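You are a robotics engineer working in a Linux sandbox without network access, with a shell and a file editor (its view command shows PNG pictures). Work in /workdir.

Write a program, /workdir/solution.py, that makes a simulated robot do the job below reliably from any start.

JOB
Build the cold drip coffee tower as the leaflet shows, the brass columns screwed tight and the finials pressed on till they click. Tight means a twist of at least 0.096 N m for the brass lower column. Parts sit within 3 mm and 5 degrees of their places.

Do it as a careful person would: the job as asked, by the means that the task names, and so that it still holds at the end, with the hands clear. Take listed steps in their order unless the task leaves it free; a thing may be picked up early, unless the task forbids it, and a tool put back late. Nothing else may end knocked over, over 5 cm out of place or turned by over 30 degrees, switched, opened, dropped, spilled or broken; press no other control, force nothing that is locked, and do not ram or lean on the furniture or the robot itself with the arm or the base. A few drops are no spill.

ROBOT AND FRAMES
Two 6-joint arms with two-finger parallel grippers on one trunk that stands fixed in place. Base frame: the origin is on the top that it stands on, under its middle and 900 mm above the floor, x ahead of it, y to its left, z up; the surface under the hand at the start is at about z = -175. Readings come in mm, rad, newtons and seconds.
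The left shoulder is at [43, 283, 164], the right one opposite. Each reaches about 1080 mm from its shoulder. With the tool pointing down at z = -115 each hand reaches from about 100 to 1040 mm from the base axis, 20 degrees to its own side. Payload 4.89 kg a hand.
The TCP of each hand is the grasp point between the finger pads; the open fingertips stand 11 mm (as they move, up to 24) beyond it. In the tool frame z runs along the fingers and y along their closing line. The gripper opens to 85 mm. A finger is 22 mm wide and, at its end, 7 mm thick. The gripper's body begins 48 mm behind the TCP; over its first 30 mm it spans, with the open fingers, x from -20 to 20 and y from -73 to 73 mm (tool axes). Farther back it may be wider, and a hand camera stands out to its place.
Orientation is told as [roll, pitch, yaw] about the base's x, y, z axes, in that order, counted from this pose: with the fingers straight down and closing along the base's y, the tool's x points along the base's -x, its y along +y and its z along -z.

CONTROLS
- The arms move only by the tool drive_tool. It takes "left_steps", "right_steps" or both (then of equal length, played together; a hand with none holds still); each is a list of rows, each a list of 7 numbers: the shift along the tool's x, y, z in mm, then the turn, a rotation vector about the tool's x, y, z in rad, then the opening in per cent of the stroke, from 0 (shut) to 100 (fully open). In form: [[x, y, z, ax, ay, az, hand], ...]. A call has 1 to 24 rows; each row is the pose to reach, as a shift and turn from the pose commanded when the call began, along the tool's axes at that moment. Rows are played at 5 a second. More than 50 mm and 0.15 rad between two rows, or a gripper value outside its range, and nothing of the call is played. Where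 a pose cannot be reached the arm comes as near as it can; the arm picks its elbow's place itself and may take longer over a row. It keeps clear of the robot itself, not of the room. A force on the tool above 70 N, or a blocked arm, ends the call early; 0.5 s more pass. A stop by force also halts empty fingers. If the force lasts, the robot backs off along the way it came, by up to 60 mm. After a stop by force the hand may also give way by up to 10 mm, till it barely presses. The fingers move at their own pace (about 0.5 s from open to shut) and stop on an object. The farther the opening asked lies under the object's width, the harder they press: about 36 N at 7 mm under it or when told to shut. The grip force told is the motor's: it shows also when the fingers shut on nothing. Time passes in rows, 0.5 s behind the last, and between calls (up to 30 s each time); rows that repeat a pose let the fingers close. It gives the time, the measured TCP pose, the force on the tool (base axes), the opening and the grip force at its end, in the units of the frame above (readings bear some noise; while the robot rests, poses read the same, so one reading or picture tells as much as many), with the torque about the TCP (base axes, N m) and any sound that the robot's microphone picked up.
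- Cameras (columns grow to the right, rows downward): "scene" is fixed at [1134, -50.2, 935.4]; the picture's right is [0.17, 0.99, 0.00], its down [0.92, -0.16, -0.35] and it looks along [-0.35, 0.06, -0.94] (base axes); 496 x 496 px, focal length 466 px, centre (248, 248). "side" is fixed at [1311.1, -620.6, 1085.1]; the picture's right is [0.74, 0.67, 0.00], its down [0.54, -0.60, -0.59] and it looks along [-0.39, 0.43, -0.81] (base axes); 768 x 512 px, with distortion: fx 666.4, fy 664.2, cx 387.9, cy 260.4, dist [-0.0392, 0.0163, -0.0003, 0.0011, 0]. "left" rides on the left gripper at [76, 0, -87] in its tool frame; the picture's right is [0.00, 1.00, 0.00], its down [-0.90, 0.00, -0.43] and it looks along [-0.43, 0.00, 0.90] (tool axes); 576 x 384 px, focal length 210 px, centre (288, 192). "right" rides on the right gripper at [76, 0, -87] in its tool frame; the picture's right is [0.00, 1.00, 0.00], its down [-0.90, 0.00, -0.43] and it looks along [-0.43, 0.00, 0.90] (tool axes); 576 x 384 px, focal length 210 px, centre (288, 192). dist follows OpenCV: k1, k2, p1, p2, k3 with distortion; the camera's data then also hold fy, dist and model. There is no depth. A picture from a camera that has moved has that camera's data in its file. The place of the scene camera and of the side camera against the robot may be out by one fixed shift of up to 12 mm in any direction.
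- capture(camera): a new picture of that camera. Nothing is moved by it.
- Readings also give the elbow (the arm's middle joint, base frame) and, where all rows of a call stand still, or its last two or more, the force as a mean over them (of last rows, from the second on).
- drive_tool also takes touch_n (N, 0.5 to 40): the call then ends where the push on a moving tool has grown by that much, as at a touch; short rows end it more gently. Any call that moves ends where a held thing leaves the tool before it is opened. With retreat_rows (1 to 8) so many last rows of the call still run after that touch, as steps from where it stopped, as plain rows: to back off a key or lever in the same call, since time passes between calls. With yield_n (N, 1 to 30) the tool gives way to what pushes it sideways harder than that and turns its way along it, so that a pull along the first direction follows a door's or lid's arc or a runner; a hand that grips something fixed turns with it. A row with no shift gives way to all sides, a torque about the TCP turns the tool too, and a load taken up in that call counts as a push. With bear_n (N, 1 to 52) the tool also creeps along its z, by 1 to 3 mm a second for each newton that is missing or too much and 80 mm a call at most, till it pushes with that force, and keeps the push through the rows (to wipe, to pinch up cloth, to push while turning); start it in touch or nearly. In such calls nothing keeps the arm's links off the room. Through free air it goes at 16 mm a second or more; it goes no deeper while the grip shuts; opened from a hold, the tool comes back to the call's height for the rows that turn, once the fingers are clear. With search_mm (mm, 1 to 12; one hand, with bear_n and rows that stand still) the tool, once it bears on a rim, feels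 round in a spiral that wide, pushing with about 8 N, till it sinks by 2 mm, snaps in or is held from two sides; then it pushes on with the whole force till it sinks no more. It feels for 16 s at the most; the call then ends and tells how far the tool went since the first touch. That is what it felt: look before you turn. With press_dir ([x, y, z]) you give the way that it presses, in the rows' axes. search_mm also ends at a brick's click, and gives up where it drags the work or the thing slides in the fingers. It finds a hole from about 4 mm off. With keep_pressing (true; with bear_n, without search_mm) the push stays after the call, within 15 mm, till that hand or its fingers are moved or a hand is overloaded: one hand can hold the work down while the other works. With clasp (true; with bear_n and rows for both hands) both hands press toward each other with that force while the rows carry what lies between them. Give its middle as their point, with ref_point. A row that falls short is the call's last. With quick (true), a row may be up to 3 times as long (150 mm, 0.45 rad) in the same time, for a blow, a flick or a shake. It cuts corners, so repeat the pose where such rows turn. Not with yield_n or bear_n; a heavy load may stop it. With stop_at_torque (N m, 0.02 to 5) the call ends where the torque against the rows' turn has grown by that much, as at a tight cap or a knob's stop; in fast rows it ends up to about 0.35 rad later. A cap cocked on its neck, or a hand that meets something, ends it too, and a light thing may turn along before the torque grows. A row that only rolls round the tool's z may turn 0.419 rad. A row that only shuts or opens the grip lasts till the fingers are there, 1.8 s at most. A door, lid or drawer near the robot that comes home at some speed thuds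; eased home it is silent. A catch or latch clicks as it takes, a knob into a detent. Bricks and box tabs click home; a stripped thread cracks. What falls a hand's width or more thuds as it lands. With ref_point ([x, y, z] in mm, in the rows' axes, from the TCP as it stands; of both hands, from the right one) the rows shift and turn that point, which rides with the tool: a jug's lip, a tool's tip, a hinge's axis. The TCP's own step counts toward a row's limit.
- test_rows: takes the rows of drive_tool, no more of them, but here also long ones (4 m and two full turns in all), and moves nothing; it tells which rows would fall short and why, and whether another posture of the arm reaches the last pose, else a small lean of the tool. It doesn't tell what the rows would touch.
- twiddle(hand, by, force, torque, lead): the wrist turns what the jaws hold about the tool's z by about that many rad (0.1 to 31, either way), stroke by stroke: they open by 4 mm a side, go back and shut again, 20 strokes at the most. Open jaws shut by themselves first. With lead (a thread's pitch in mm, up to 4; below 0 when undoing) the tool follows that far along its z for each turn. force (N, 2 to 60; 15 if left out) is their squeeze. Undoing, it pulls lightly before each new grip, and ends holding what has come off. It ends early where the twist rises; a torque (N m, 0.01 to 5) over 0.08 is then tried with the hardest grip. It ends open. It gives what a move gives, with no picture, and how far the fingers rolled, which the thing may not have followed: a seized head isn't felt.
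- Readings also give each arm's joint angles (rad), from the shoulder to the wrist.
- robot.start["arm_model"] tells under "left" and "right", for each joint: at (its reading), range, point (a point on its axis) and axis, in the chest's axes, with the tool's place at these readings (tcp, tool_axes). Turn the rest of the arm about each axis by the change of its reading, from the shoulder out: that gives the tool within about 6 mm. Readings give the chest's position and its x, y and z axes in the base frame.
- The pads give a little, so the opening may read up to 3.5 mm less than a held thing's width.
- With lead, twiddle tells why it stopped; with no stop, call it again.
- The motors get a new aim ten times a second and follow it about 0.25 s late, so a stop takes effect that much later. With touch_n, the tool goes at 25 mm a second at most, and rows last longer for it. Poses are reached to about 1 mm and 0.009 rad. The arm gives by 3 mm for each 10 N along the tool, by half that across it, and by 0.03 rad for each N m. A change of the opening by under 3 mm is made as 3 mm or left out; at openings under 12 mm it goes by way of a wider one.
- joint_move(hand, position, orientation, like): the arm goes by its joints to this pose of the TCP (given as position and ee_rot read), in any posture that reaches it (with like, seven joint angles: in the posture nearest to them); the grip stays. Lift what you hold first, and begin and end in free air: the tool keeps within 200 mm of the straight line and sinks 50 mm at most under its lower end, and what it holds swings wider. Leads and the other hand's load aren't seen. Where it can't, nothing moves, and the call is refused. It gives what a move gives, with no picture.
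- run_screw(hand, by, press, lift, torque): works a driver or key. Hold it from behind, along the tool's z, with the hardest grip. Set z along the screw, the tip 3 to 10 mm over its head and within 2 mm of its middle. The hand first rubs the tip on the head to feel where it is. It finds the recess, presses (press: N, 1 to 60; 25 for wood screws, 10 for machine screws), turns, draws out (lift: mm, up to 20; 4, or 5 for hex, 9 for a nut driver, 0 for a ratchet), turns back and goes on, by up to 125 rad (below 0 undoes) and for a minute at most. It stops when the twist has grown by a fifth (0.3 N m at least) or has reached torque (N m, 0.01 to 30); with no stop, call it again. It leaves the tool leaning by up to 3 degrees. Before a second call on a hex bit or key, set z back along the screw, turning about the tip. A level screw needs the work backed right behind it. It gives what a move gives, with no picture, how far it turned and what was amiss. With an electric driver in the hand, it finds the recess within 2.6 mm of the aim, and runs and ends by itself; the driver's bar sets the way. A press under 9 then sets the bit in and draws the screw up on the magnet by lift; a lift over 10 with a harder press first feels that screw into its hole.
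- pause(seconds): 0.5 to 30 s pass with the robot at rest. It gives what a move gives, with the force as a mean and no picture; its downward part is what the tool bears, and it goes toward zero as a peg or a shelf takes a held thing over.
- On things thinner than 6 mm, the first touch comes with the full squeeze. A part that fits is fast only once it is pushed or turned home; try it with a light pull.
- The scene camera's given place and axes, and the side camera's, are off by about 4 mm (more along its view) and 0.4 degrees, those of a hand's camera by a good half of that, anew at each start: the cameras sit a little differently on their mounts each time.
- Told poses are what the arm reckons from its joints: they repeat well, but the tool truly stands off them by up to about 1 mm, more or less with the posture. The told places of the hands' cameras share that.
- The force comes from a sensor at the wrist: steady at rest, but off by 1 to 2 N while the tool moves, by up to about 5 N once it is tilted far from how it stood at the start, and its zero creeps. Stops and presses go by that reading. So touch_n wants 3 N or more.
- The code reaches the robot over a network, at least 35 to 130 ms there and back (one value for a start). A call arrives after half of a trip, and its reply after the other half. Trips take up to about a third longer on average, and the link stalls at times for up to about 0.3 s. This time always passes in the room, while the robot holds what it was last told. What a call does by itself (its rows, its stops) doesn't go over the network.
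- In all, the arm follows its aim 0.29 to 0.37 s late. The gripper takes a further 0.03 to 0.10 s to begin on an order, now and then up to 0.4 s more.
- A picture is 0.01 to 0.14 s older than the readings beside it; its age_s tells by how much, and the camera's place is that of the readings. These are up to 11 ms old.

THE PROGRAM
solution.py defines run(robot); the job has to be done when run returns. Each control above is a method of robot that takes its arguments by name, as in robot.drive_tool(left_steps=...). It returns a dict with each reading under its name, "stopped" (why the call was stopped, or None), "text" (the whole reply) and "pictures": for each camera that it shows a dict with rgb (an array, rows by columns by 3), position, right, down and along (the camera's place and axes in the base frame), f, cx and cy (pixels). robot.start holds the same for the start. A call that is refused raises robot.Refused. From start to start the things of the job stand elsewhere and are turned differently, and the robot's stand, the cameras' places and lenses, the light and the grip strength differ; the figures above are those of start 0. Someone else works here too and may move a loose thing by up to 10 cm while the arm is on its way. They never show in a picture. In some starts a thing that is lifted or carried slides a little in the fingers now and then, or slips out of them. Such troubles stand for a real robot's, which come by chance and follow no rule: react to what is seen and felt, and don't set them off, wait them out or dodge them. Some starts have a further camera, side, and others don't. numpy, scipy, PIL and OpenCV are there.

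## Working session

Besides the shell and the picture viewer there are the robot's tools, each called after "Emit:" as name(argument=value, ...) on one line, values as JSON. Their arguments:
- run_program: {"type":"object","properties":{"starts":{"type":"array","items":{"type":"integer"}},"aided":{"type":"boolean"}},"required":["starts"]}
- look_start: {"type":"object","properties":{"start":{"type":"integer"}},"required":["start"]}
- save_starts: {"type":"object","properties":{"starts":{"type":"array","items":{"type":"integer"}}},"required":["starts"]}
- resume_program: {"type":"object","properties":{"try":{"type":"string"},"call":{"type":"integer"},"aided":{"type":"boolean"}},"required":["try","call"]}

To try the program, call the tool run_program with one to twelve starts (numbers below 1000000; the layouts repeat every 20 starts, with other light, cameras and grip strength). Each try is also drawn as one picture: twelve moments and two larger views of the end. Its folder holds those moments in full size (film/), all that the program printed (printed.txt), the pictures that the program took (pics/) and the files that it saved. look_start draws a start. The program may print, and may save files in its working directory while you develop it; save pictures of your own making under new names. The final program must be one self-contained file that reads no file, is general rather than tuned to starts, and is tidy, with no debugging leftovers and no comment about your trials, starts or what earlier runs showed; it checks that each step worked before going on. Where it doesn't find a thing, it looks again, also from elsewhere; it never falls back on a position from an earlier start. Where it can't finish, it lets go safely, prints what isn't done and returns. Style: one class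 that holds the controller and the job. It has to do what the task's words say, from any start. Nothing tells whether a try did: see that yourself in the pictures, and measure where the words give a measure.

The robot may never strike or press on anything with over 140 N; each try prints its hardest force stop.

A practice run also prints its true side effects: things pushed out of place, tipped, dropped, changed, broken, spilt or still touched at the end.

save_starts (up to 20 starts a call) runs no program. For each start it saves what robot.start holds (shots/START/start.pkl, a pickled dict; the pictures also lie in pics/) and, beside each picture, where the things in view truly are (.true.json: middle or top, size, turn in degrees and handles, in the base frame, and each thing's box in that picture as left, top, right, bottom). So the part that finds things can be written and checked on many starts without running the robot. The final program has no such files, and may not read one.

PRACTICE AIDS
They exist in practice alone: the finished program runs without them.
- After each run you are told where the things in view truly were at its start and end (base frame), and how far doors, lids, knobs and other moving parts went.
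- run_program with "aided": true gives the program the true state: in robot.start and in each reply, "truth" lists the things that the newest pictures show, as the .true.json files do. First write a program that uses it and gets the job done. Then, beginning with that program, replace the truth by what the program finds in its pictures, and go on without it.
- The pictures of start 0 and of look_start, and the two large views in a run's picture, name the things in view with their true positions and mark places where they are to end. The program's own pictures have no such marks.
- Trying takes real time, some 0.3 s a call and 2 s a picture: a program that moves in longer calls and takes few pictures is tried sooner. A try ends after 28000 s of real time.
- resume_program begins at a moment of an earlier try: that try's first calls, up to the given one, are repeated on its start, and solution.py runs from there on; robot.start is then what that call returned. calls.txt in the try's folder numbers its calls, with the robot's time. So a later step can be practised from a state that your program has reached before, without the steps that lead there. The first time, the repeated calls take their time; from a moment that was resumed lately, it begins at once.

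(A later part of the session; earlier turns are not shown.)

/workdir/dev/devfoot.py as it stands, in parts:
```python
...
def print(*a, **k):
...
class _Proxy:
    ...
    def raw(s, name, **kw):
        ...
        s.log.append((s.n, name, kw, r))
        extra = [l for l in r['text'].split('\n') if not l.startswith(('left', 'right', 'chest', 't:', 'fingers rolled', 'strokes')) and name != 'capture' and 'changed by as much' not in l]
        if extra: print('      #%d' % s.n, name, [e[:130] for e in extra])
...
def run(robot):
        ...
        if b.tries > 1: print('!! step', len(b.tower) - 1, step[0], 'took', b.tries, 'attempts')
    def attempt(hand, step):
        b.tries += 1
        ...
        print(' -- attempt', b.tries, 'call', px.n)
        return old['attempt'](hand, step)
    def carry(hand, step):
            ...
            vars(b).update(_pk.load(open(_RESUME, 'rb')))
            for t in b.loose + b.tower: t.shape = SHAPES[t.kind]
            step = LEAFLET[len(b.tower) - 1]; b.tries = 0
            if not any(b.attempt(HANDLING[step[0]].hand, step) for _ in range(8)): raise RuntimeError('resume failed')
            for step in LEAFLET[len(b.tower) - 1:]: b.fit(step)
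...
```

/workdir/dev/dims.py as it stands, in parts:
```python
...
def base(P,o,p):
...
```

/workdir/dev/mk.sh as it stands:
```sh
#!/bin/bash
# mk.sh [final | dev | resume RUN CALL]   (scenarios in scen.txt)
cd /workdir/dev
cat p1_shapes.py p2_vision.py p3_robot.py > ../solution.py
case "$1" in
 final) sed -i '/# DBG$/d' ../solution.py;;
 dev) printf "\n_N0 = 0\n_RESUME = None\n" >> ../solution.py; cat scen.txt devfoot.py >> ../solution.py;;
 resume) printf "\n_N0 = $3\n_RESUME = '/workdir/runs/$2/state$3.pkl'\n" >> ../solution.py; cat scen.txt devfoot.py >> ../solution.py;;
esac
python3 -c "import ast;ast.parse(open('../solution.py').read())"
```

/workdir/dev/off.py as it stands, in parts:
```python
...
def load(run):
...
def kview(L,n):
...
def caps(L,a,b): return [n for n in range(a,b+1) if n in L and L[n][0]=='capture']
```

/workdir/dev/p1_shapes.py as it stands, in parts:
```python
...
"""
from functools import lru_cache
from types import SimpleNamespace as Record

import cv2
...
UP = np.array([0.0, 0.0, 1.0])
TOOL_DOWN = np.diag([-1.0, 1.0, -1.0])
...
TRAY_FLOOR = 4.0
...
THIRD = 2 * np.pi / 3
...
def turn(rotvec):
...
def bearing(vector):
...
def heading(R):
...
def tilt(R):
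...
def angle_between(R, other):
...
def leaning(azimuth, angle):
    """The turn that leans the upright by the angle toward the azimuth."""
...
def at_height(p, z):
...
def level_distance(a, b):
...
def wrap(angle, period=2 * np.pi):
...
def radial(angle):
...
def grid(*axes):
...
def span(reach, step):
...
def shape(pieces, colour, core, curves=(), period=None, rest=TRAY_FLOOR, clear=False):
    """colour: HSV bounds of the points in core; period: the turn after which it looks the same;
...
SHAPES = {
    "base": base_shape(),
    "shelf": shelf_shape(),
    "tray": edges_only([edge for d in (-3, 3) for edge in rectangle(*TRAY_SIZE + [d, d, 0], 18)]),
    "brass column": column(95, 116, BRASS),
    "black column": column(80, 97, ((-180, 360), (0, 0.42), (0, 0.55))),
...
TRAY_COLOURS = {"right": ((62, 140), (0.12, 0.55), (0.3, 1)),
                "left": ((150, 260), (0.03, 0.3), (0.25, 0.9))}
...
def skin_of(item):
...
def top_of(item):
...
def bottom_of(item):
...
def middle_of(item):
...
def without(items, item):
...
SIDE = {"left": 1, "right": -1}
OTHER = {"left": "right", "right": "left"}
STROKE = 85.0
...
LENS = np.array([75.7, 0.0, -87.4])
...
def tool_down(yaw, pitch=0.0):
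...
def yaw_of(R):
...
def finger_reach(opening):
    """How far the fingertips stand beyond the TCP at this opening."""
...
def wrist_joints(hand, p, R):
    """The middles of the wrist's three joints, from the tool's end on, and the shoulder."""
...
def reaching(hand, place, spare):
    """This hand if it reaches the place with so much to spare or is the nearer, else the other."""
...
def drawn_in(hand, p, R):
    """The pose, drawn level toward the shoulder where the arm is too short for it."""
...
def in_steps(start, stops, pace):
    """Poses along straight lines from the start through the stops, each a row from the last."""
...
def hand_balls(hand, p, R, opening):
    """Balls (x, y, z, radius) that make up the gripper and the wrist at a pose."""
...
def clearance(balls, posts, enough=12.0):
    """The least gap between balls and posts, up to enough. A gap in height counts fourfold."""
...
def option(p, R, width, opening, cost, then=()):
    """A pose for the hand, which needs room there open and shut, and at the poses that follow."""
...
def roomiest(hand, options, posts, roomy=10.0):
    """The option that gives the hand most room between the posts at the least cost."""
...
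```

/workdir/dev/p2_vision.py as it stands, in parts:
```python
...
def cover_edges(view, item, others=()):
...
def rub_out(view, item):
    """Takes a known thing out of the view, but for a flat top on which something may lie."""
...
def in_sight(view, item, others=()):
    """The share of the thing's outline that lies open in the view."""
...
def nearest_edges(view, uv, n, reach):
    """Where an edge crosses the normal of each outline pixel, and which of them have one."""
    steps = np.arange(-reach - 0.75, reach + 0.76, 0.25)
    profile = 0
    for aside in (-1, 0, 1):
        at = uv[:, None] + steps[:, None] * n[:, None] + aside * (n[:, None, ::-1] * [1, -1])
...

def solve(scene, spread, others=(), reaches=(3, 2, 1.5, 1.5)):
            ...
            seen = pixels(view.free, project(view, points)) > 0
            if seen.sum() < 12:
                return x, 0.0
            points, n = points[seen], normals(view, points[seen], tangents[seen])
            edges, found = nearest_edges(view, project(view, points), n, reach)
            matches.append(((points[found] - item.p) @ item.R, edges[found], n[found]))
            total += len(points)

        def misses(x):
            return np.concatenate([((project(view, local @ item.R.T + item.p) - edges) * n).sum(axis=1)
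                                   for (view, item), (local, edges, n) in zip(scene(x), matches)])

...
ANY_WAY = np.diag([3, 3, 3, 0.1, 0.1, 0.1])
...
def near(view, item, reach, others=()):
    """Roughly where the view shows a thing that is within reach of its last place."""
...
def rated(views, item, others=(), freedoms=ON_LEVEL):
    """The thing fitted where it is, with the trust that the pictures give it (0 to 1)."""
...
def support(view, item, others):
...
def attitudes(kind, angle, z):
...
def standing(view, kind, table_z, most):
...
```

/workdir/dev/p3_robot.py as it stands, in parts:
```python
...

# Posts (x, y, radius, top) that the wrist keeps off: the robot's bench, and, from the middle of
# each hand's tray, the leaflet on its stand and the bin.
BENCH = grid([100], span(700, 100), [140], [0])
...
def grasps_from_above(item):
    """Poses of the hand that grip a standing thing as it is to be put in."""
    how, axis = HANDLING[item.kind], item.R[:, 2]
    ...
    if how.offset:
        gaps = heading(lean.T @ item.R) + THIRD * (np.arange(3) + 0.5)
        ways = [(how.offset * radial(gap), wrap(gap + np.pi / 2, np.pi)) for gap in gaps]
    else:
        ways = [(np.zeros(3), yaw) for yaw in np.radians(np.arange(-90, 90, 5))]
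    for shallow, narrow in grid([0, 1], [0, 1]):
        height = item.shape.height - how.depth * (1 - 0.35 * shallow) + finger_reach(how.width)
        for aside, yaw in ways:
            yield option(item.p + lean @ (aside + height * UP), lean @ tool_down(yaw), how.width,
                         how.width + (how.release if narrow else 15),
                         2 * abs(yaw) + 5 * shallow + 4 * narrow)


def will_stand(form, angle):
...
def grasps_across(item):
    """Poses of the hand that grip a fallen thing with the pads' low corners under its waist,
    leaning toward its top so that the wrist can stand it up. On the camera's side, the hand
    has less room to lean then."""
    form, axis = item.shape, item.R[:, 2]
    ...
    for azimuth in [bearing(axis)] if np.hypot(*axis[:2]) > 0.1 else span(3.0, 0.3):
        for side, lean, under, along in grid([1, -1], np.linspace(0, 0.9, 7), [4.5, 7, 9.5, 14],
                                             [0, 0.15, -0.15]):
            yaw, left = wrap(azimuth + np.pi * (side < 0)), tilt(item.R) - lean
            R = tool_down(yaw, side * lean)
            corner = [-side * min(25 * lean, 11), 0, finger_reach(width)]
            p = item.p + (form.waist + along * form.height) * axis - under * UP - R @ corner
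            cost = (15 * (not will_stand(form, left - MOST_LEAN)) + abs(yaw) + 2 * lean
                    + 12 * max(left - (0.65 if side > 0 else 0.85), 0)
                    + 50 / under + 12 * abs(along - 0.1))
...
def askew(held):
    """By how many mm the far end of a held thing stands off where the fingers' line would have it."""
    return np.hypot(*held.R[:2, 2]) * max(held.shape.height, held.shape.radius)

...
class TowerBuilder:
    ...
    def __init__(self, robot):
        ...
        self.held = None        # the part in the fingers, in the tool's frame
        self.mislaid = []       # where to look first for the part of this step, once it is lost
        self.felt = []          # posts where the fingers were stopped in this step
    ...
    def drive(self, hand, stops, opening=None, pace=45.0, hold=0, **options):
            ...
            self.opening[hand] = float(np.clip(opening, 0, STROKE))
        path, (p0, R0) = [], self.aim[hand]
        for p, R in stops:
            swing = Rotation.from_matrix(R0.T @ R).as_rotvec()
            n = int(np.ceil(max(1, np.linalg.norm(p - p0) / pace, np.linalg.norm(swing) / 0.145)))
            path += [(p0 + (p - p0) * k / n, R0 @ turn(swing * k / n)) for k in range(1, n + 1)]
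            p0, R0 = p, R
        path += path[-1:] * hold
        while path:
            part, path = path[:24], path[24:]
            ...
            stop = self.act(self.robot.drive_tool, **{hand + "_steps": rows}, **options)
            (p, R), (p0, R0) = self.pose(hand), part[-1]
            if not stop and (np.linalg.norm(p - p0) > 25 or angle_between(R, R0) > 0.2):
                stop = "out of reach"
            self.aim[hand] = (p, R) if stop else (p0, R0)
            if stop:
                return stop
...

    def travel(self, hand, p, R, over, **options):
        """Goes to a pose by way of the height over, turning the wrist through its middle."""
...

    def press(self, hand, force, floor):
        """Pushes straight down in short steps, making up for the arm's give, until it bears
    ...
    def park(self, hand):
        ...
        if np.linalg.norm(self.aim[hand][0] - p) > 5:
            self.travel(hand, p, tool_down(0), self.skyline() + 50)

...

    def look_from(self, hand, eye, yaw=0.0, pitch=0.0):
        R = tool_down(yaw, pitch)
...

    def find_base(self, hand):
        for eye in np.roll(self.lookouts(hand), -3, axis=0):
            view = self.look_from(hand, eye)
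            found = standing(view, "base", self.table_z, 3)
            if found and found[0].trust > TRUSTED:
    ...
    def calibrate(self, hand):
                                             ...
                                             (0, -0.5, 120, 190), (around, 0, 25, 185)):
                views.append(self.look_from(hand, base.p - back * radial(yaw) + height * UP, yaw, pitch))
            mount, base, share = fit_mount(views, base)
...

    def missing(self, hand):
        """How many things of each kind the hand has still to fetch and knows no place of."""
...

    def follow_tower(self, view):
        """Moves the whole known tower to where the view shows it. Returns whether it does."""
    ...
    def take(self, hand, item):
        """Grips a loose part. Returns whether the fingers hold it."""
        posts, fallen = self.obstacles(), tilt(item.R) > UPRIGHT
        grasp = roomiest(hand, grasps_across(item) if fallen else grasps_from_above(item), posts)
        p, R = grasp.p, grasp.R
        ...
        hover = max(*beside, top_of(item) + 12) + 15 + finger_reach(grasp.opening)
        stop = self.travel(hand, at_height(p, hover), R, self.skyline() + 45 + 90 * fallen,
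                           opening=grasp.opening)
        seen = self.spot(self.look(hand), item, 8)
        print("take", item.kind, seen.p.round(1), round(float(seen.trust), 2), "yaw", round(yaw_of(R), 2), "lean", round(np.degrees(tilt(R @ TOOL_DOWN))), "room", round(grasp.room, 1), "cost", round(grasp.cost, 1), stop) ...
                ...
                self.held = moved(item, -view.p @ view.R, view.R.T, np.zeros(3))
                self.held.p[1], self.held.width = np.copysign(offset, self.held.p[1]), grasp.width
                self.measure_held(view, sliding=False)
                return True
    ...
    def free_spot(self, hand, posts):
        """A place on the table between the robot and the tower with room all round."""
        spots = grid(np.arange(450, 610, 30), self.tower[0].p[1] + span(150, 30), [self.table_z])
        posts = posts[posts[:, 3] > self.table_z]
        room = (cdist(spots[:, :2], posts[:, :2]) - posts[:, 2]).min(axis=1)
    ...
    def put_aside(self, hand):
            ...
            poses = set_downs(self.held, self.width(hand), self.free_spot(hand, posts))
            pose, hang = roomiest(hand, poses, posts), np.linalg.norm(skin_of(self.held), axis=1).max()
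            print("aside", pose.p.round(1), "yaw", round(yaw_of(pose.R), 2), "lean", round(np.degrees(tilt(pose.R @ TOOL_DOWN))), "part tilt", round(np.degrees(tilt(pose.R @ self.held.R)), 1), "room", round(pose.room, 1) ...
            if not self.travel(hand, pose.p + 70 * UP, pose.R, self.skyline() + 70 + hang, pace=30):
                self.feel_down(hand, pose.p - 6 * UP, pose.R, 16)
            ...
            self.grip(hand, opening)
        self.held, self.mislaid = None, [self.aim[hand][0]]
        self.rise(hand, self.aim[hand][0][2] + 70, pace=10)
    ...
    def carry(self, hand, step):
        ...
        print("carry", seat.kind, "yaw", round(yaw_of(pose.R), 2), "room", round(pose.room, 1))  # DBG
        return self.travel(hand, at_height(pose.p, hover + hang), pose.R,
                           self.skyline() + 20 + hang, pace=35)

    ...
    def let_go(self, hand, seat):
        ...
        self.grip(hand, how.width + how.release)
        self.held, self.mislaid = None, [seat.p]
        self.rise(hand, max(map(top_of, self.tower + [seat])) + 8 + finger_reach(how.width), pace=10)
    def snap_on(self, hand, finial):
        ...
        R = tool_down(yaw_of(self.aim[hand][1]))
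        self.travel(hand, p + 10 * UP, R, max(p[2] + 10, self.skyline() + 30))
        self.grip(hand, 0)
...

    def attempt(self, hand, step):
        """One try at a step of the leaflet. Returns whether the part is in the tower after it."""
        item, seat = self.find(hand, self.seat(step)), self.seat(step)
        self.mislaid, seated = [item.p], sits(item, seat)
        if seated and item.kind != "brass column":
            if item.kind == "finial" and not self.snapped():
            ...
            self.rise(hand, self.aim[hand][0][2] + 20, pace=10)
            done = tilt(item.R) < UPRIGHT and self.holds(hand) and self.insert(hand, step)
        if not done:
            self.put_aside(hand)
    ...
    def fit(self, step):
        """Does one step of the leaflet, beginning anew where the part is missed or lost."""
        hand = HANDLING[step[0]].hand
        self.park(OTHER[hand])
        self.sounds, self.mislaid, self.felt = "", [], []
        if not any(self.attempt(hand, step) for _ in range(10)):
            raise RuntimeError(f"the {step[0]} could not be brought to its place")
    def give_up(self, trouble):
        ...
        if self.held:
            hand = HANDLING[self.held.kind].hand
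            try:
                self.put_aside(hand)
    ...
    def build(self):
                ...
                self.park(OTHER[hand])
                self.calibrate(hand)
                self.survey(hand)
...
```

```bash
cd /workdir; python3 - <<'E'
p='/workdir/dev/p2_vision.py'; s=open(p).read()
def rep(a,b):
    global s
    assert s.count(a)==1,(s.count(a),a)
    s=s.replace(a,b)
rep('''    steps = np.arange(-reach - 0.75, reach + 0.76, 0.25)
    profile = 0
''','''    if not len(uv):
        return uv, np.zeros(0, bool)
    steps = np.arange(-reach - 0.75, reach + 0.76, 0.25)
    profile = 0
''')
rep('''            if seen.sum() < 12:
                return x, 0.0
''','')
rep('''            total += len(points)

''','''            total += len(points)
        if total < 12:
            return x, 0.0

''')
open(p,'w').write(s)

p='/workdir/dev/p3_robot.py'; s=open(p).read()
rep('''    """Poses of the hand that grip a standing thing as it is to be put in."""''','''    """Poses of the hand that grip a standing thing as it is to be put in, or else leaning."""''')
rep('''        gaps = heading(lean.T @ item.R) + THIRD * (np.arange(3) + 0.5)
        ways = [(how.offset * radial(gap), wrap(gap + np.pi / 2, np.pi)) for gap in gaps]
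    else:
        ways = [(np.zeros(3), yaw) for yaw in np.radians(np.arange(-90, 90, 5))]
    for shallow, narrow in grid([0, 1], [0, 1]):
        height = item.shape.height - how.depth * (1 - 0.35 * shallow) + finger_reach(how.width)
        for aside, yaw in ways:
            yield option(item.p + lean @ (aside + height * UP), lean @ tool_down(yaw), how.width,
                         how.width + (how.release if narrow else 15),
                         2 * abs(yaw) + 5 * shallow + 4 * narrow)
''','''        gaps = heading(lean.T @ item.R) + THIRD * (np.arange(3) + 0.5)
        ways = [(how.offset * radial(gap), wrap(gap + side * np.pi / 2)) for gap, side in grid(gaps, [1, -1])]
    else:
        ways = [(np.zeros(3), yaw) for yaw in span(2.4, 0.1)]
    for shallow, narrow, pitch in grid([0, 1], [0, 1], span(0.6, 0.3)):
        tips = item.shape.height - how.depth * (1 - 0.35 * shallow) + 6 * abs(pitch)
        for aside, yaw in ways:
            R = lean @ tool_down(yaw, pitch)
            yield option(item.p + lean @ (aside + tips * UP) - finger_reach(how.width) * R[:, 2], R,
                         how.width, how.width + (how.release if narrow else 15),
                         2 * abs(yaw) + 5 * shallow + 4 * narrow + 20 * np.sqrt(abs(pitch)))
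''')
rep('''    leaning toward its top so that the wrist can stand it up. On the camera's side, the hand
    has less room to lean then."""''','''    at best leaning toward its top so that the wrist can stand it up. On the camera's side,
    the hand has less room to lean then."""''')
rep('''grid([1, -1], np.linspace(0, 0.9, 7), [4.5, 7, 9.5, 14],
                                             [0, 0.15, -0.15]):''','''grid([1, -1], np.linspace(-0.6, 0.9, 11), [4.5, 7, 9.5, 14],
                                             [0, 0.15, -0.15]):''')
rep('''[-side * min(25 * lean, 11), 0, finger_reach(width)]''','''[-side * np.clip(25 * lean, -11, 11), 0, finger_reach(width)]''')
rep('''abs(yaw) + 2 * lean
''','''abs(yaw) + 2 * abs(lean)
''')
rep('''    return np.hypot(*held.R[:2, 2]) * max(''','''    return tilt(TOOL_DOWN @ held.R) * max(''')
rep('''        self.mislaid = []       # where to look first for the part of this step, once it is lost''','''        self.mislaid = None     # where to look first for the part of this step, once it is lost''')
rep('''        path, (p0, R0) = [], self.aim[hand]
        for p, R in stops:
            swing = Rotation.from_matrix(R0.T @ R).as_rotvec()
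            n = int(np.ceil(max(1, np.linalg.norm(p - p0) / pace, np.linalg.norm(swing) / 0.145)))
            path += [(p0 + (p - p0) * k / n, R0 @ turn(swing * k / n)) for k in range(1, n + 1)]
            p0, R0 = p, R
        path += path[-1:] * hold
''','''        path = [drawn_in(hand, p, R) for p, R in in_steps(self.aim[hand], stops, pace)]
        path = in_steps(self.aim[hand], path + path[-1:] * hold, 49)
''')
rep('''            (p, R), (p0, R0) = self.pose(hand), part[-1]
            if not stop and (np.linalg.norm(p - p0) > 25 or angle_between(R, R0) > 0.2):
                stop = "out of reach"
            self.aim[hand] = (p, R) if stop else (p0, R0)
''','''            astray = np.linalg.norm(self.pose(hand)[0] - part[-1][0]) > 25
            if not stop and (astray or "out of reach" in self.state["text"]):
                stop = "out of reach"
            self.aim[hand] = self.pose(hand) if stop else part[-1]
''')
a=s.index('    def travel(self'); b=s.index('    def press(self')
s=s[:a]+'''    def droop(self, hand, p, R):
        """How far the hand and what it holds reach below the TCP."""
        balls = hand_balls(hand, p, R, 0.0)
        droop = p[2] - (balls[:, 2] - balls[:, 3]).min()
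        return max(droop, -(skin_of(self.held) @ R[2]).min()) if self.held else droop

    def travel(self, hand, p, R, **options):
        """Goes to a pose over all that stands about, turning the wrist through its middle."""
        start, start_R = self.aim[hand]
        ways = [start_R, R]
        if angle_between(start_R, R) > 1.2 or abs(yaw_of(start_R) - yaw_of(R)) > 2:
            ways.insert(1, tool_down((yaw_of(start_R) + yaw_of(R)) / 2))
        swing = in_steps((p, start_R), [(p, way) for way in ways], 1)
        level = max(self.skyline() + 20 + max(self.droop(hand, *pose) for pose in swing), min(start[2], p[2]))
        first, last = (at_height(q, max(q[2], level)) for q in (start, p))
        stops = list(zip(np.linspace(first, last, len(ways)), ways))
        return self.drive(hand, stops[int(first[2] < start[2] + 1):] + [(p, R)], **options)

'''+s[b:]
rep('''            self.travel(hand, p, tool_down(0), self.skyline() + 50)''','''            self.travel(hand, p, TOOL_DOWN)''')
a=s.index('    def look_from(self'); b=s.index('    def find_base(self')
s=s[:a]+'''    def look_from(self, hand, eye, R=TOOL_DOWN):
        self.park(OTHER[hand])
        self.travel(hand, eye - R @ LENS, R, opening=STROKE, hold=1)
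        return self.look(hand)

    def look_at(self, hand, place, height, ahead, aside=0.0, pitch=0.0):
        """A view of a place from this height over it, or from higher up if the hand needs room."""
        R, posts = tool_down(0, pitch), self.obstacles()
        for raised in np.arange(height, 600, 20):
            p = drawn_in(hand, place + raised * np.array([ahead, aside, 1]) - R @ LENS, R)[0]
            if clearance(hand_balls(hand, p - 15 * UP, R, STROKE), posts, 25) >= 25:
                break
        return self.look_from(hand, p + R @ LENS, R)

    def overlook(self, hand, place):
        return self.look_at(hand, at_height(place, self.table_z), 340, -0.15)

'''+s[b:]
rep('''        for eye in np.roll(self.lookouts(hand), -3, axis=0):
            view = self.look_from(hand, eye)
''','''        for place in MIDDLE_PLACES * [1, SIDE[hand]]:
            view = self.overlook(hand, place)
''')
rep('''                views.append(self.look_from(hand, base.p - back * radial(yaw) + height * UP, yaw, pitch))''',
'''                eye = base.p - back * radial(yaw) + height * UP
                views.append(self.look_from(hand, eye, tool_down(yaw, pitch)))''')
a=s.index('    def missing(self'); b=s.index('    def follow_tower(self')
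s=s[:a]+'''    def missing(self, kind):
        """How many things of a kind are still to be fitted and in no known place."""
        wanted = [step[0] for step in LEAFLET[len(self.tower) - 1:]]
        return wanted.count(kind) - [item.kind for item in self.loose].count(kind)

    def spot(self, view, item, reach):
        """A loose thing as the view shows it near its last place."""
        others = without(self.loose, item) + self.tower
        return rated([view], near(view, item, reach, others), others)

    def take_stock(self, view, kinds):
        """Forgets the loose things that the view shows to be gone, notes the missing ones of these
        kinds that stand in it, and takes all known things out of the view."""
        for item in list(self.loose):
            if (level_distance(item.p, view.p) < 200
                    and in_sight(view, item, without(self.loose, item) + self.tower) > 0.8
                    and self.spot(view, item, 3).trust < 0.35):
                print("  gone", item.kind, item.p.round(1))  # DBG
                self.loose = without(self.loose, item)
        for item in self.loose + self.tower:
            rub_out(view, item)
        found = [item for kind in kinds if self.missing(kind) > 0
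                 for item in standing(view, kind, self.table_z, self.missing(kind) + 3)]
        for item in sorted(found, key=lambda item: -item.trust - item.shape.height / 1000):
            if item.trust > TRUSTED and self.missing(item.kind) > 0:
                item = rated([view], item)
                if item.trust > TRUSTED:
                    print("  stock", item.kind, item.p.round(1), round(item.trust, 2))  # DBG
                    self.loose.append(item)
                    rub_out(view, item)

    def survey(self, hand):
        """Notes where the hand's tray and the things on it stand."""
        kinds = [kind for kind, how in HANDLING.items() if how.hand == hand]
        for place in TRAY_PLACES * [1, SIDE[hand]]:
            view = self.overlook(hand, place)
            self.trays[hand] = self.trays.get(hand) or find_tray(view, TRAY_COLOURS[hand], self.table_z)
            print("tray", hand, self.trays[hand] and (self.trays[hand].p.round(1), round(heading(self.trays[hand].R), 3)))  # DBG
            self.take_stock(view, kinds)
            if self.trays[hand] and not any(map(self.missing, kinds)):
                break

    def hunches(self, view, seat):
        """Where in the view the part of this seat may lie, on the table or the tower, best first."""
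        form, in_place = seat.shape, self.spot(view, seat, 3)
        self.take_stock(view, [kind for kind in HANDLING if kind != seat.kind])
        decks = [item.p[2] + item.shape.pieces[0].top for item in self.tower if item.shape.period]
        floors = ([(self.table_z + z, view.eye + [50, 0, 0], 200) for z in {TRAY_FLOOR, form.rest}]
                  + [(z, self.tower[0].p, 48) for z in decks + [seat.p[2] + HANDLING[seat.kind].entry]])
        found = [item for z, middle, reach in floors for angle in form.tilts + [0.45, 0.9] * bool(form.period)
                 for item in detect(view, attitudes(seat.kind, angle, z), middle, reach, 5)]
        found.sort(key=lambda item: -support(view, item, ()) * item.trust)
        return [item for item in [in_place] + found if item.trust > 0.35]

    def examine(self, hunch, seat):
        """Looks at a suspected part from all sides. Returns it as it lies, with the trust in it."""
        middle, height = middle_of(hunch), 130 + min(hunch.shape.height, 65)
        hand = reaching(HANDLING[seat.kind].hand, middle, 60)
        others = [item for item in self.loose + self.tower if level_distance(item.p, middle) < 200]
        views = [self.look_at(hand, middle, height, *slant) for slant in SLANTS]
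        views.sort(key=lambda view: -round(in_sight(view, hunch, others), 1))
        views = views[:2] + [view for view in views[2:] if in_sight(view, hunch, others) > 0.4]
        item = rated(views, hunch, others, ANY_WAY)
        if item.trust < 0.65 or not sits(item, seat):
            for view, other in product(views, others):
                cover_edges(view, other, without(others, other))
            item = recognise(views, hunch, others, self.table_z)
        item.examined = True
        print("  examined", item.kind, middle_of(item).round(1), "tilt", round(np.degrees(tilt(item.R)), 1), "az", round(np.degrees(bearing(item.R[:, 2]))), "bottom", round(bottom_of(item), 1), "trust", round(item.trust, 2), len(views), "views")  # DBG
        return item

    def search(self, seat, start):
        """Finds a part that is not where it was known, looking ever farther from the start."""
        dismissed = [middle_of(item) for item in self.loose + self.tower if item.kind == seat.kind]

        def new(item, gap):
            return all(np.linalg.norm(middle_of(item) - middle) > gap for middle in dismissed)

        for place in [start] + sorted(TABLE_PLACES, key=lambda place: level_distance(place, start)):
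            view = self.overlook(reaching(HANDLING[seat.kind].hand, at_height(place, 0), 40), place)
            hunches = self.hunches(view, seat)
            print("  hunches", [(middle_of(i).round().tolist(), round(np.degrees(tilt(i.R))), round(float(i.trust), 2), round(support(view, i, ()))) for i in hunches[:5]])  # DBG
            for hunch in islice((hunch for hunch in hunches if new(hunch, 15)), 3):
                item = self.examine(hunch, seat)
                if item.trust > 0.5 and new(item, 8):
                    return item
                dismissed.append(middle_of(hunch))
        raise RuntimeError(f"the {seat.kind} is not to be found")

    def find(self, seat):
        """The loose part for a seat: the known one nearest to the base, unless one is mislaid."""
        known = [item for item in self.loose if item.kind == seat.kind]
        if self.mislaid is not None:
            return self.search(seat, self.mislaid)
        if not known:
            return self.search(seat, TRAY_PLACES[0] * [1, SIDE[HANDLING[seat.kind].hand]])
        item = min(known, key=lambda item: level_distance(item.p, self.tower[0].p))
        self.loose = without(self.loose, item)
        return item

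'''+s[b:]
rep('''
# Posts (x, y, radius, top) that the wrist''','''
# Where the left hand's camera looks for the base and for its tray (the right one's at -y), where
# either looks for a lost part, and the slants (ahead, aside, pitch) at which it examines one.
MIDDLE_PLACES = np.array([(710, 60), (830, 150), (560, 200), (720, -120)])
TRAY_PLACES = np.array([(710, 310), (770, 420), (640, 440)])
TABLE_PLACES = grid([540, 780], np.linspace(-550, 550, 6))
SLANTS = ((0, 0, 0), (-0.2, 0.7, 0), (-0.65, 0, 0), (-0.2, -0.7, 0), (0.4, 0, 0.4))

# Posts (x, y, radius, top) that the wrist''')
rep('''        posts, fallen = self.obstacles(), tilt(item.R) > UPRIGHT
''','''        posts, fallen = self.obstacles(), tilt(item.R) > UPRIGHT and not item.shape.period
''')
rep('''        stop = self.travel(hand, at_height(p, hover), R, self.skyline() + 45 + 90 * fallen,
                           opening=grasp.opening)
''','''        stop = self.travel(hand, at_height(p, hover), R, opening=grasp.opening, hold=1)
''')
rep('''                self.held.p[1], self.held.width = np.copysign(offset, self.held.p[1]), grasp.width
''','''                self.held.p[1] = np.copysign(offset, self.held.p[1])
                self.held.hand, self.held.width = hand, grasp.width
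''')
rep('''        """A place on the table between the robot and the tower with room all round."""
        spots = grid(np.arange(450, 610, 30), self.tower[0].p[1] + span(150, 30), [self.table_z])
''','''        """A place on the table that both hands reach, with room all round."""
        spots = grid(np.arange(450, 610, 30), span(180, 30), [self.table_z])
''')
rep('''            pose, hang = roomiest(hand, poses, posts), np.linalg.norm(skin_of(self.held), axis=1).max()
''','''            pose = roomiest(hand, poses, posts)
''')
rep('''pose.R, self.skyline() + 70 + hang, pace=30):''','''pose.R, pace=30, hold=1):''')
rep('''self.held, self.mislaid = None, [self.aim[hand][0]]''','''self.held, self.mislaid = None, self.aim[hand][0]''')
rep('''        return self.travel(hand, at_height(pose.p, hover + hang), pose.R,
                           self.skyline() + 20 + hang, pace=35)''','''        return self.travel(hand, at_height(pose.p, hover + hang), pose.R, pace=35, hold=1)''')
rep('''self.held, self.mislaid = None, [seat.p]''','''self.held, self.mislaid = None, seat.p''')
rep('''        self.travel(hand, p + 10 * UP, R, max(p[2] + 10, self.skyline() + 30))''','''        self.travel(hand, p + 10 * UP, R, hold=1)''')
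rep('''    def attempt(self, hand, step):
        """One try at a step of the leaflet. Returns whether the part is in the tower after it."""
        item, seat = self.find(hand, self.seat(step)), self.seat(step)
        self.mislaid, seated = [item.p], sits(item, seat)
''','''    def attempt(self, step):
        """One try at a step of the leaflet. Returns whether the part is in the tower after it.
        A part that lies badly, or beyond the hand that is to fit it, is only put aside."""
        seat = self.seat(step)
        item = self.find(seat)
        self.mislaid, seated = item.p, sits(item, seat)
        fitter = reaching(HANDLING[seat.kind].hand, at_height(seat.p, top_of(seat) + 15), 10)
        hand = fitter if seated else reaching(fitter, middle_of(item), 40)
        self.park(OTHER[hand])
''')
rep('''            done = tilt(item.R) < UPRIGHT and self.holds(hand) and self.insert(hand, step)
''','''            done = hand == fitter and askew(self.held) < 2.5 and self.holds(hand) and self.insert(hand, step)
''')
rep('''        hand = HANDLING[step[0]].hand
        self.park(OTHER[hand])
        self.sounds, self.mislaid, self.felt = "", [], []
        if not any(self.attempt(hand, step) for _ in range(10)):''','''        self.sounds, self.mislaid, self.felt = "", None, []
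        if not any(self.attempt(step) for _ in range(12)):''')
rep('''            hand = HANDLING[self.held.kind].hand
''','''            hand = self.held.hand
''')
rep('''                self.park(OTHER[hand])
                self.calibrate(hand)''','''                self.calibrate(hand)''')
open(p,'w').write(s)

p='/workdir/dev/p1_shapes.py'; s=open(p).read()
rep('from functools import lru_cache\n','from functools import lru_cache\nfrom itertools import islice, product\n')
open(p,'w').write(s)
p='/workdir/dev/devfoot.py'; s=open(p).read()
rep("def attempt(hand, step):","def attempt(step):"); rep("return old['attempt'](hand, step)","return old['attempt'](step)")
rep("b.attempt(HANDLING[step[0]].hand, step)","b.attempt(step)")
rep("            for t in b.loose + b.tower: t.shape = SHAPES[t.kind]\n","            for t in b.loose + b.tower: t.shape = SHAPES[t.kind]\n            if isinstance(b.mislaid, list): b.mislaid = b.mislaid[0] if b.mislaid else None\n")
rep("if not l.startswith(('left', 'right', 'chest', 't:', 'fingers rolled', 'strokes'))","if ('out of reach' in l or not l.startswith(('left', 'right', 'chest', 't:', 'fingers rolled', 'strokes')))")
open(p,'w').write(s)
E
python3 - <<'E'
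exec(open('/workdir/dev/t4.py').read().split("if __name__")[0])
LAY = [[669,-48],[684,-48],[715,-118],[659,-76],[730,-69],[779,-84],[757,-57],[748,-54],[672,-100],[708,-86],[713,-51],[775,-89],[713,-73],[768,-15],[665,1],[700,-113],[669,-132],[770,-23],[758,-55],[769,-95]]
def stretch(h,p,R=TOOL_DOWN):
    _,m,_,s=wrist_joints(h,p,R); return np.linalg.norm(m-s)
print(stretch('left',np.array([781.8,-155.7,11.9])),stretch('left',np.array([540.8,-181.9,81.4]),Rotation.from_euler('xyz',[-0.028,0.679,-1.59]).as_matrix()@TOOL_DOWN))
for k,(x,y) in enumerate(LAY):
    print(k,[round(stretch('left',np.array([x,y,z]))) for z in (-75,51,107,186)],[round(stretch('right',np.array([x+50,y+35,z]))) for z in (-60,80,140)])
E
```

```text
818.4455453606296 816.6934436964317
0 [656, 669, 682, 707] [663, 681, 698]
1 [668, 681, 694, 719] [676, 694, 710]
2 [737, 748, 760, 783] [670, 688, 704]
3 [666, 678, 691, 716] [640, 659, 676]
4 [719, 730, 742, 766] [706, 723, 739]
5 [768, 779, 790, 812] [743, 760, 775]
6 [734, 745, 757, 780] [736, 753, 767]
7 [725, 736, 748, 771] [729, 746, 761]
8 [692, 704, 716, 740] [639, 658, 675]
9 [711, 723, 735, 759] [678, 696, 712]
10 [694, 706, 718, 742] [700, 717, 733]
11 [767, 778, 789, 812] [738, 754, 769]
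12 [707, 719, 731, 755] [689, 707, 722]
13 [720, 732, 743, 767] [766, 782, 797]
14 [624, 637, 650, 677] [687, 705, 721]
15 [722, 733, 745, 769] [659, 677, 694]
16 [711, 723, 735, 758] [622, 641, 659]
17 [726, 737, 749, 773] [764, 780, 794]
18 [734, 745, 757, 780] [738, 754, 769]
19 [766, 777, 788, 810] [730, 746, 761]
```

```bash
cd /workdir; cat > /tmp/c.py <<'E'
exec(open('/workdir/dev/t4.py').read().split("if __name__")[0])
from multiprocessing import Pool
cv2.setNumThreads(1)
def job(a):
    run,call=a
    st,L=load(run); b=builder(run,call); v=kview(L,caps(L,call,call+8)[0])
    seat=b.seat(LEAFLET[len(b.tower)-1])
    t0=time.time(); H=b.hunches(v,seat)
    return '%s %s %.0fs %s'%(run,seat.kind,time.time()-t0,[(middle_of(h).round().tolist(),round(np.degrees(tilt(h.R))),round(float(h.trust),2),round(support(v,h,()))) for h in H[:5]])
with Pool(2) as p:
    for r in p.imap(job,[('012_start124',149),('012_start125',295),('012_start122',96),('012_start124',981),('012_start121',200),('012_start126',318)]): print(r,flush=True)
E
OMP_NUM_THREADS=1 OPENBLAS_NUM_THREADS=1 python3 /tmp/c.py; python3 - <<'E'
exec(open('/workdir/dev/off.py').read())
st,L=load('012_start125'); print([t for t in L[297][2]['truth'] if 'shelf' in t['name']])
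E
```

```text
012_start124 cup 48s [([650.0, 78.0, -139.0], 55, 0.58, 47), ([698.0, -61.0, -20.0], 55, 0.67, 25), ([698.0, -60.0, -20.0], 55, 0.68, 24), ([601.0, 179.0, -143.0], 89, 0.47, 17), ([937.0, 71.0, -143.0], 89, 0.7, 9)]
012_start125 shelf 37s [([665.0, -139.0, -98.0], 52, 0.53, 13), ([714.0, -139.0, -94.0], 52, 0.58, 12), ([963.0, 278.0, -98.0], 52, 0.66, 10), ([975.0, 287.0, -110.0], 52, 0.72, 9), ([893.0, -118.0, -98.0], 52, 0.45, 4)]
012_start122 carafe 22s [([711.0, -115.0, -120.0], 0, 0.42, -10), ([714.0, -5.0, -136.0], 180, 0.71, 20), ([722.0, -9.0, -139.0], 90, 0.55, 18), ([723.0, -13.0, -136.0], 0, 0.52, 17), ([845.0, 39.0, -139.0], 90, 0.47, 10)]
012_start124 finial 2s [([488.0, -153.0, -160.0], 180, 0.58, 10), ([488.0, -153.0, -160.0], 0, 0.64, 10), ([486.0, -152.0, -160.0], 134, 0.43, 5), ([488.0, -150.0, -161.0], 90, 0.53, 3)]
012_start121 filter 2s [([692.0, -164.0, -154.0], 0, 0.8, 27), ([690.0, -166.0, -154.0], 180, 0.6, 28), ([707.0, -166.0, -157.0], 123, 0.42, 9), ([686.0, -150.0, -157.0], 123, 0.41, 8)]
012_start126 filter 1s []
[{'name': 'walnut tower shelf', 'centre': [769.0, -72.0, -56.0], 'size': [130.0, 117.0, 8.0], 'yaw': 41.0, 'tilt': 0, 'foot_top_z': [-60.0, -52.0]}, {'name': 'walnut tower shelf', 'centre': [776.0, 108.0, -126.0], 'size': [130.0, 117.0, 8.0], 'yaw': 33.0, 'tilt': 49, 'foot_top_z': [-175.0, -77.0]}]
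```

```bash
cd /workdir; grep -l "left the tool" runs/*/debug.txt runs/*/printed.txt 2>/dev/null | while read f; do echo "$f: $(awk '/^--- step/{s=$0} /left the tool/{print s; print $0}' $f | cut -c1-110 | tr '\n' '|' | cut -c1-420)"; done; ls runs | head -40 | tr '\n' ' '
```

```text
runs/011_start116/debug.txt: --- step 3 brass column call 65 t 278.6 real 315 cpu 19|      #73 drive_tool ['heard: thud', 'stopped in row 17 (right hand): the held thing left the tool; the comman|
runs/012_start121/debug.txt: --- step 8 filter call 188 t 543.0 real 781 cpu 31|      #292 drive_tool ['stopped in row 1 (right hand): the held thing left the tool; the commanded pose is now|
runs/012_start130/debug.txt: --- step 14 finial call 320 t 772.1 real 1167 cpu 49|      #353 drive_tool ['heard: thud', 'stopped in row 24 (right hand): the held thing left the tool; the comma|--- step 14 finial call 320 t 772.1 real 1167 cpu 49|      #566 drive_tool ['heard: thud', 'stopped in row 24 (right hand): the held thing left the tool; the comma|
runs/006_start0/printed.txt: --- step 1 call 23 t 41.1 real 56 cpu 3|      #31 drive_tool ['stopped in row 4 (right hand): the held thing left the tool; the commanded pose is now |--- step 1 call 23 t 41.1 real 56 cpu 3|place brass column stopped in row 4 (right hand): the held thing left the tool; the commanded pose is now the |
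runs/009_start1/printed.txt: --- step 1 call 22 t 39.0 real 50 cpu 4|      #33 drive_tool ['heard: thud', 'stopped in row 16 (right hand): the held thing left the tool; the comman|--- step 1 call 22 t 39.0 real 50 cpu 4|place brass column stopped in row 16 (right hand): the held thing left the tool; the commanded pose is now the|
runs/010_start8/printed.txt: --- step 16 call 310 t 700.7 real 1293 cpu 19|      #317 drive_tool ['stopped in row 3 (right hand): the held thing left the tool; the commanded pose is now|
002_start0 003_start0 004_start0 005_start0 006_start0 007_start0 008_start0 009_start1 009_start2 010_start10 010_start11 010_start12 010_start13 010_start14 010_start3 010_start4 010_start5 010_start6 010_start7 010_start8 010_start9 011_start104 011_start113 011_start115 011_start116 012_start120 012_start121 012_start122 012_start123 012_start124 012_start125 012_start126 012_start127 012_start128 012_start129 012_start130 012_start131 
```

```bash
cd /workdir; python3 - <<'E'
p='/workdir/dev/p3_robot.py'; s=open(p).read()
def rep(a,b):
    global s
    assert s.count(a)==1,(s.count(a),a)
    s=s.replace(a,b)
rep('''        form, in_place = seat.shape, self.spot(view, seat, 3)
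        self.take_stock(view, [kind for kind in HANDLING if kind != seat.kind])
''','''        form = seat.shape
''')
rep('''        found.sort(key=lambda item: -support(view, item, ()) * item.trust)
        return [item for item in [in_place] + found if item.trust > 0.35]
''','''        return sorted((item for item in found if item.trust > 0.35),
                      key=lambda item: -support(view, item, ()) * item.trust)
''')
rep('''        for place in [start] + sorted(TABLE_PLACES''','''        if level_distance(start, seat.p) < 100:
            item = self.examine(seat, seat)
            if item.trust > TRUSTED and new(item, 8):
                return item
        for place in [start] + sorted(TABLE_PLACES''')
rep('''            hunches = self.hunches(view, seat)
''','''            self.take_stock(view, [kind for kind in HANDLING if kind != seat.kind])
            hunches = self.hunches(view, seat)
''')
open(p,'w').write(s)
E
cat > dev/scen.txt <<'E'
_SCEN = {12: {1: 0.3, 2: 0.6, 14: 0.5, 17: 0.7}, 13: {1: 0.5, 3: 0.8, 15: 0.9, 18: 0.7}, 14: {2: 0.4, 3: 0.95, 16: 0.7, 19: 0.7},
 15: {1: 0.85, 4: 0.6, 10: 0.8, 14: 0.8}, 16: {2: 0.75, 7: 0.6, 11: 0.5, 15: 0.6}, 17: {3: 0.6, 8: 0.6, 12: 0.9, 16: 0.95},
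 18: {k: 'unconfirm' for k in (4, 8, 9, 10, 13, 14, 17, 18, 19)},
 19: {k: 1.0 for k in (10, 13, 14, 17, 18, 19)}, 0: {1: 1.0, 5: 0.8, 9: 0.8, 18: 0.4}, 1: {2: 1.0, 6: 0.8, 17: 0.4, 19: 0.9},
 2: {3: 0.2, 4: 0.9, 13: 0.5, 14: 0.3}, 3: {1: 0.65, 7: 0.85, 8: 0.9, 18: 0.9}}
E
dev/mk.sh dev; python3 dev/mock.py 012_start127 2>&1 | tail -5; cat dev/mock.py | head -40
```

```text
!! step 2 brass column took 2 attempts
!! step 3 brass column took 2 attempts
!! step 4 carafe took 2 attempts
Stopped: a part lies beyond the reach of the left hand. Not fitted: shelf, cup, filter, spreader, black column, black column, black column, shelf, finial, finial, finial, chamber, valve, lid
!! end call 215 sim 0 real 137 cpu 135
"""crash test: a fake robot that follows rows and shows the nearest logged picture"""
import sys,os,pickle,numpy as np
run_=sys.argv[1]
os.makedirs('/tmp/mock',exist_ok=True); os.chdir('/tmp/mock')
exec(open('/workdir/solution.py').read())
st,log=pickle.load(open(f'/workdir/runs/{run_}/log.pkl','rb'))
class Fake:
    class Refused(Exception): pass
    def __init__(s):
        s.start=st; s.S={k:v for k,v in st.items() if k not in('pictures','truth','arm_model')}; s.last=0
        s.P={h:(np.array(st[h+'_position']),TOOL_DOWN.copy()) for h in SIDE}
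    def rep(s,**e):
        for h in SIDE:
            s.S[h+'_position']=s.P[h][0].tolist(); s.S[h+'_ee_rot']=Rotation.from_matrix(s.P[h][1]@TOOL_DOWN).as_euler('xyz').tolist()
        return {**s.S,'stopped':None,'text':'t:',**e}
    def drive_tool(s,**kw):
        for h in SIDE:
            if h+'_steps' in kw:
                r=np.array(kw[h+'_steps'][-1]); p,R=s.P[h]; s.P[h]=(p+R@r[:3],R@turn(r[3:6]))
                w=r[6]*.85
                if w==0: w=s.S[h+'_gripper_width']-(15 if s.shut!=h else 0); s.shut=h
                else: s.shut=None
                s.S[h+'_gripper_width']=w
        return s.rep(heard='click')
    shut=None
    def twiddle(s,**kw): return s.rep(**{'stopped':'torque asked','fingers rolled':18})
    def pause(s,**kw): return s.rep()
    def capture(s,camera):
        eye=s.P[camera][0]+s.P[camera][1]@LENS
        c=[(np.linalg.norm(np.array(r['pictures'][camera]['position'])-eye)+30*np.linalg.norm(np.array(r['pictures'][camera]['right'])-s.P[camera][1][:,1])+0.5*abs(n-s.last),n,r) for n,name,kw,r in log if name=='capture' and kw['camera']==camera]
        _,s.last,r=min(c,key=lambda t:t[0])
        v=make_view(r['pictures'][camera]); R=v.told_axes.T@LENS_AXES; s.P[camera]=(v.told_eye-R@LENS,R)
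        return r
SEATED=99
run(Fake())
```

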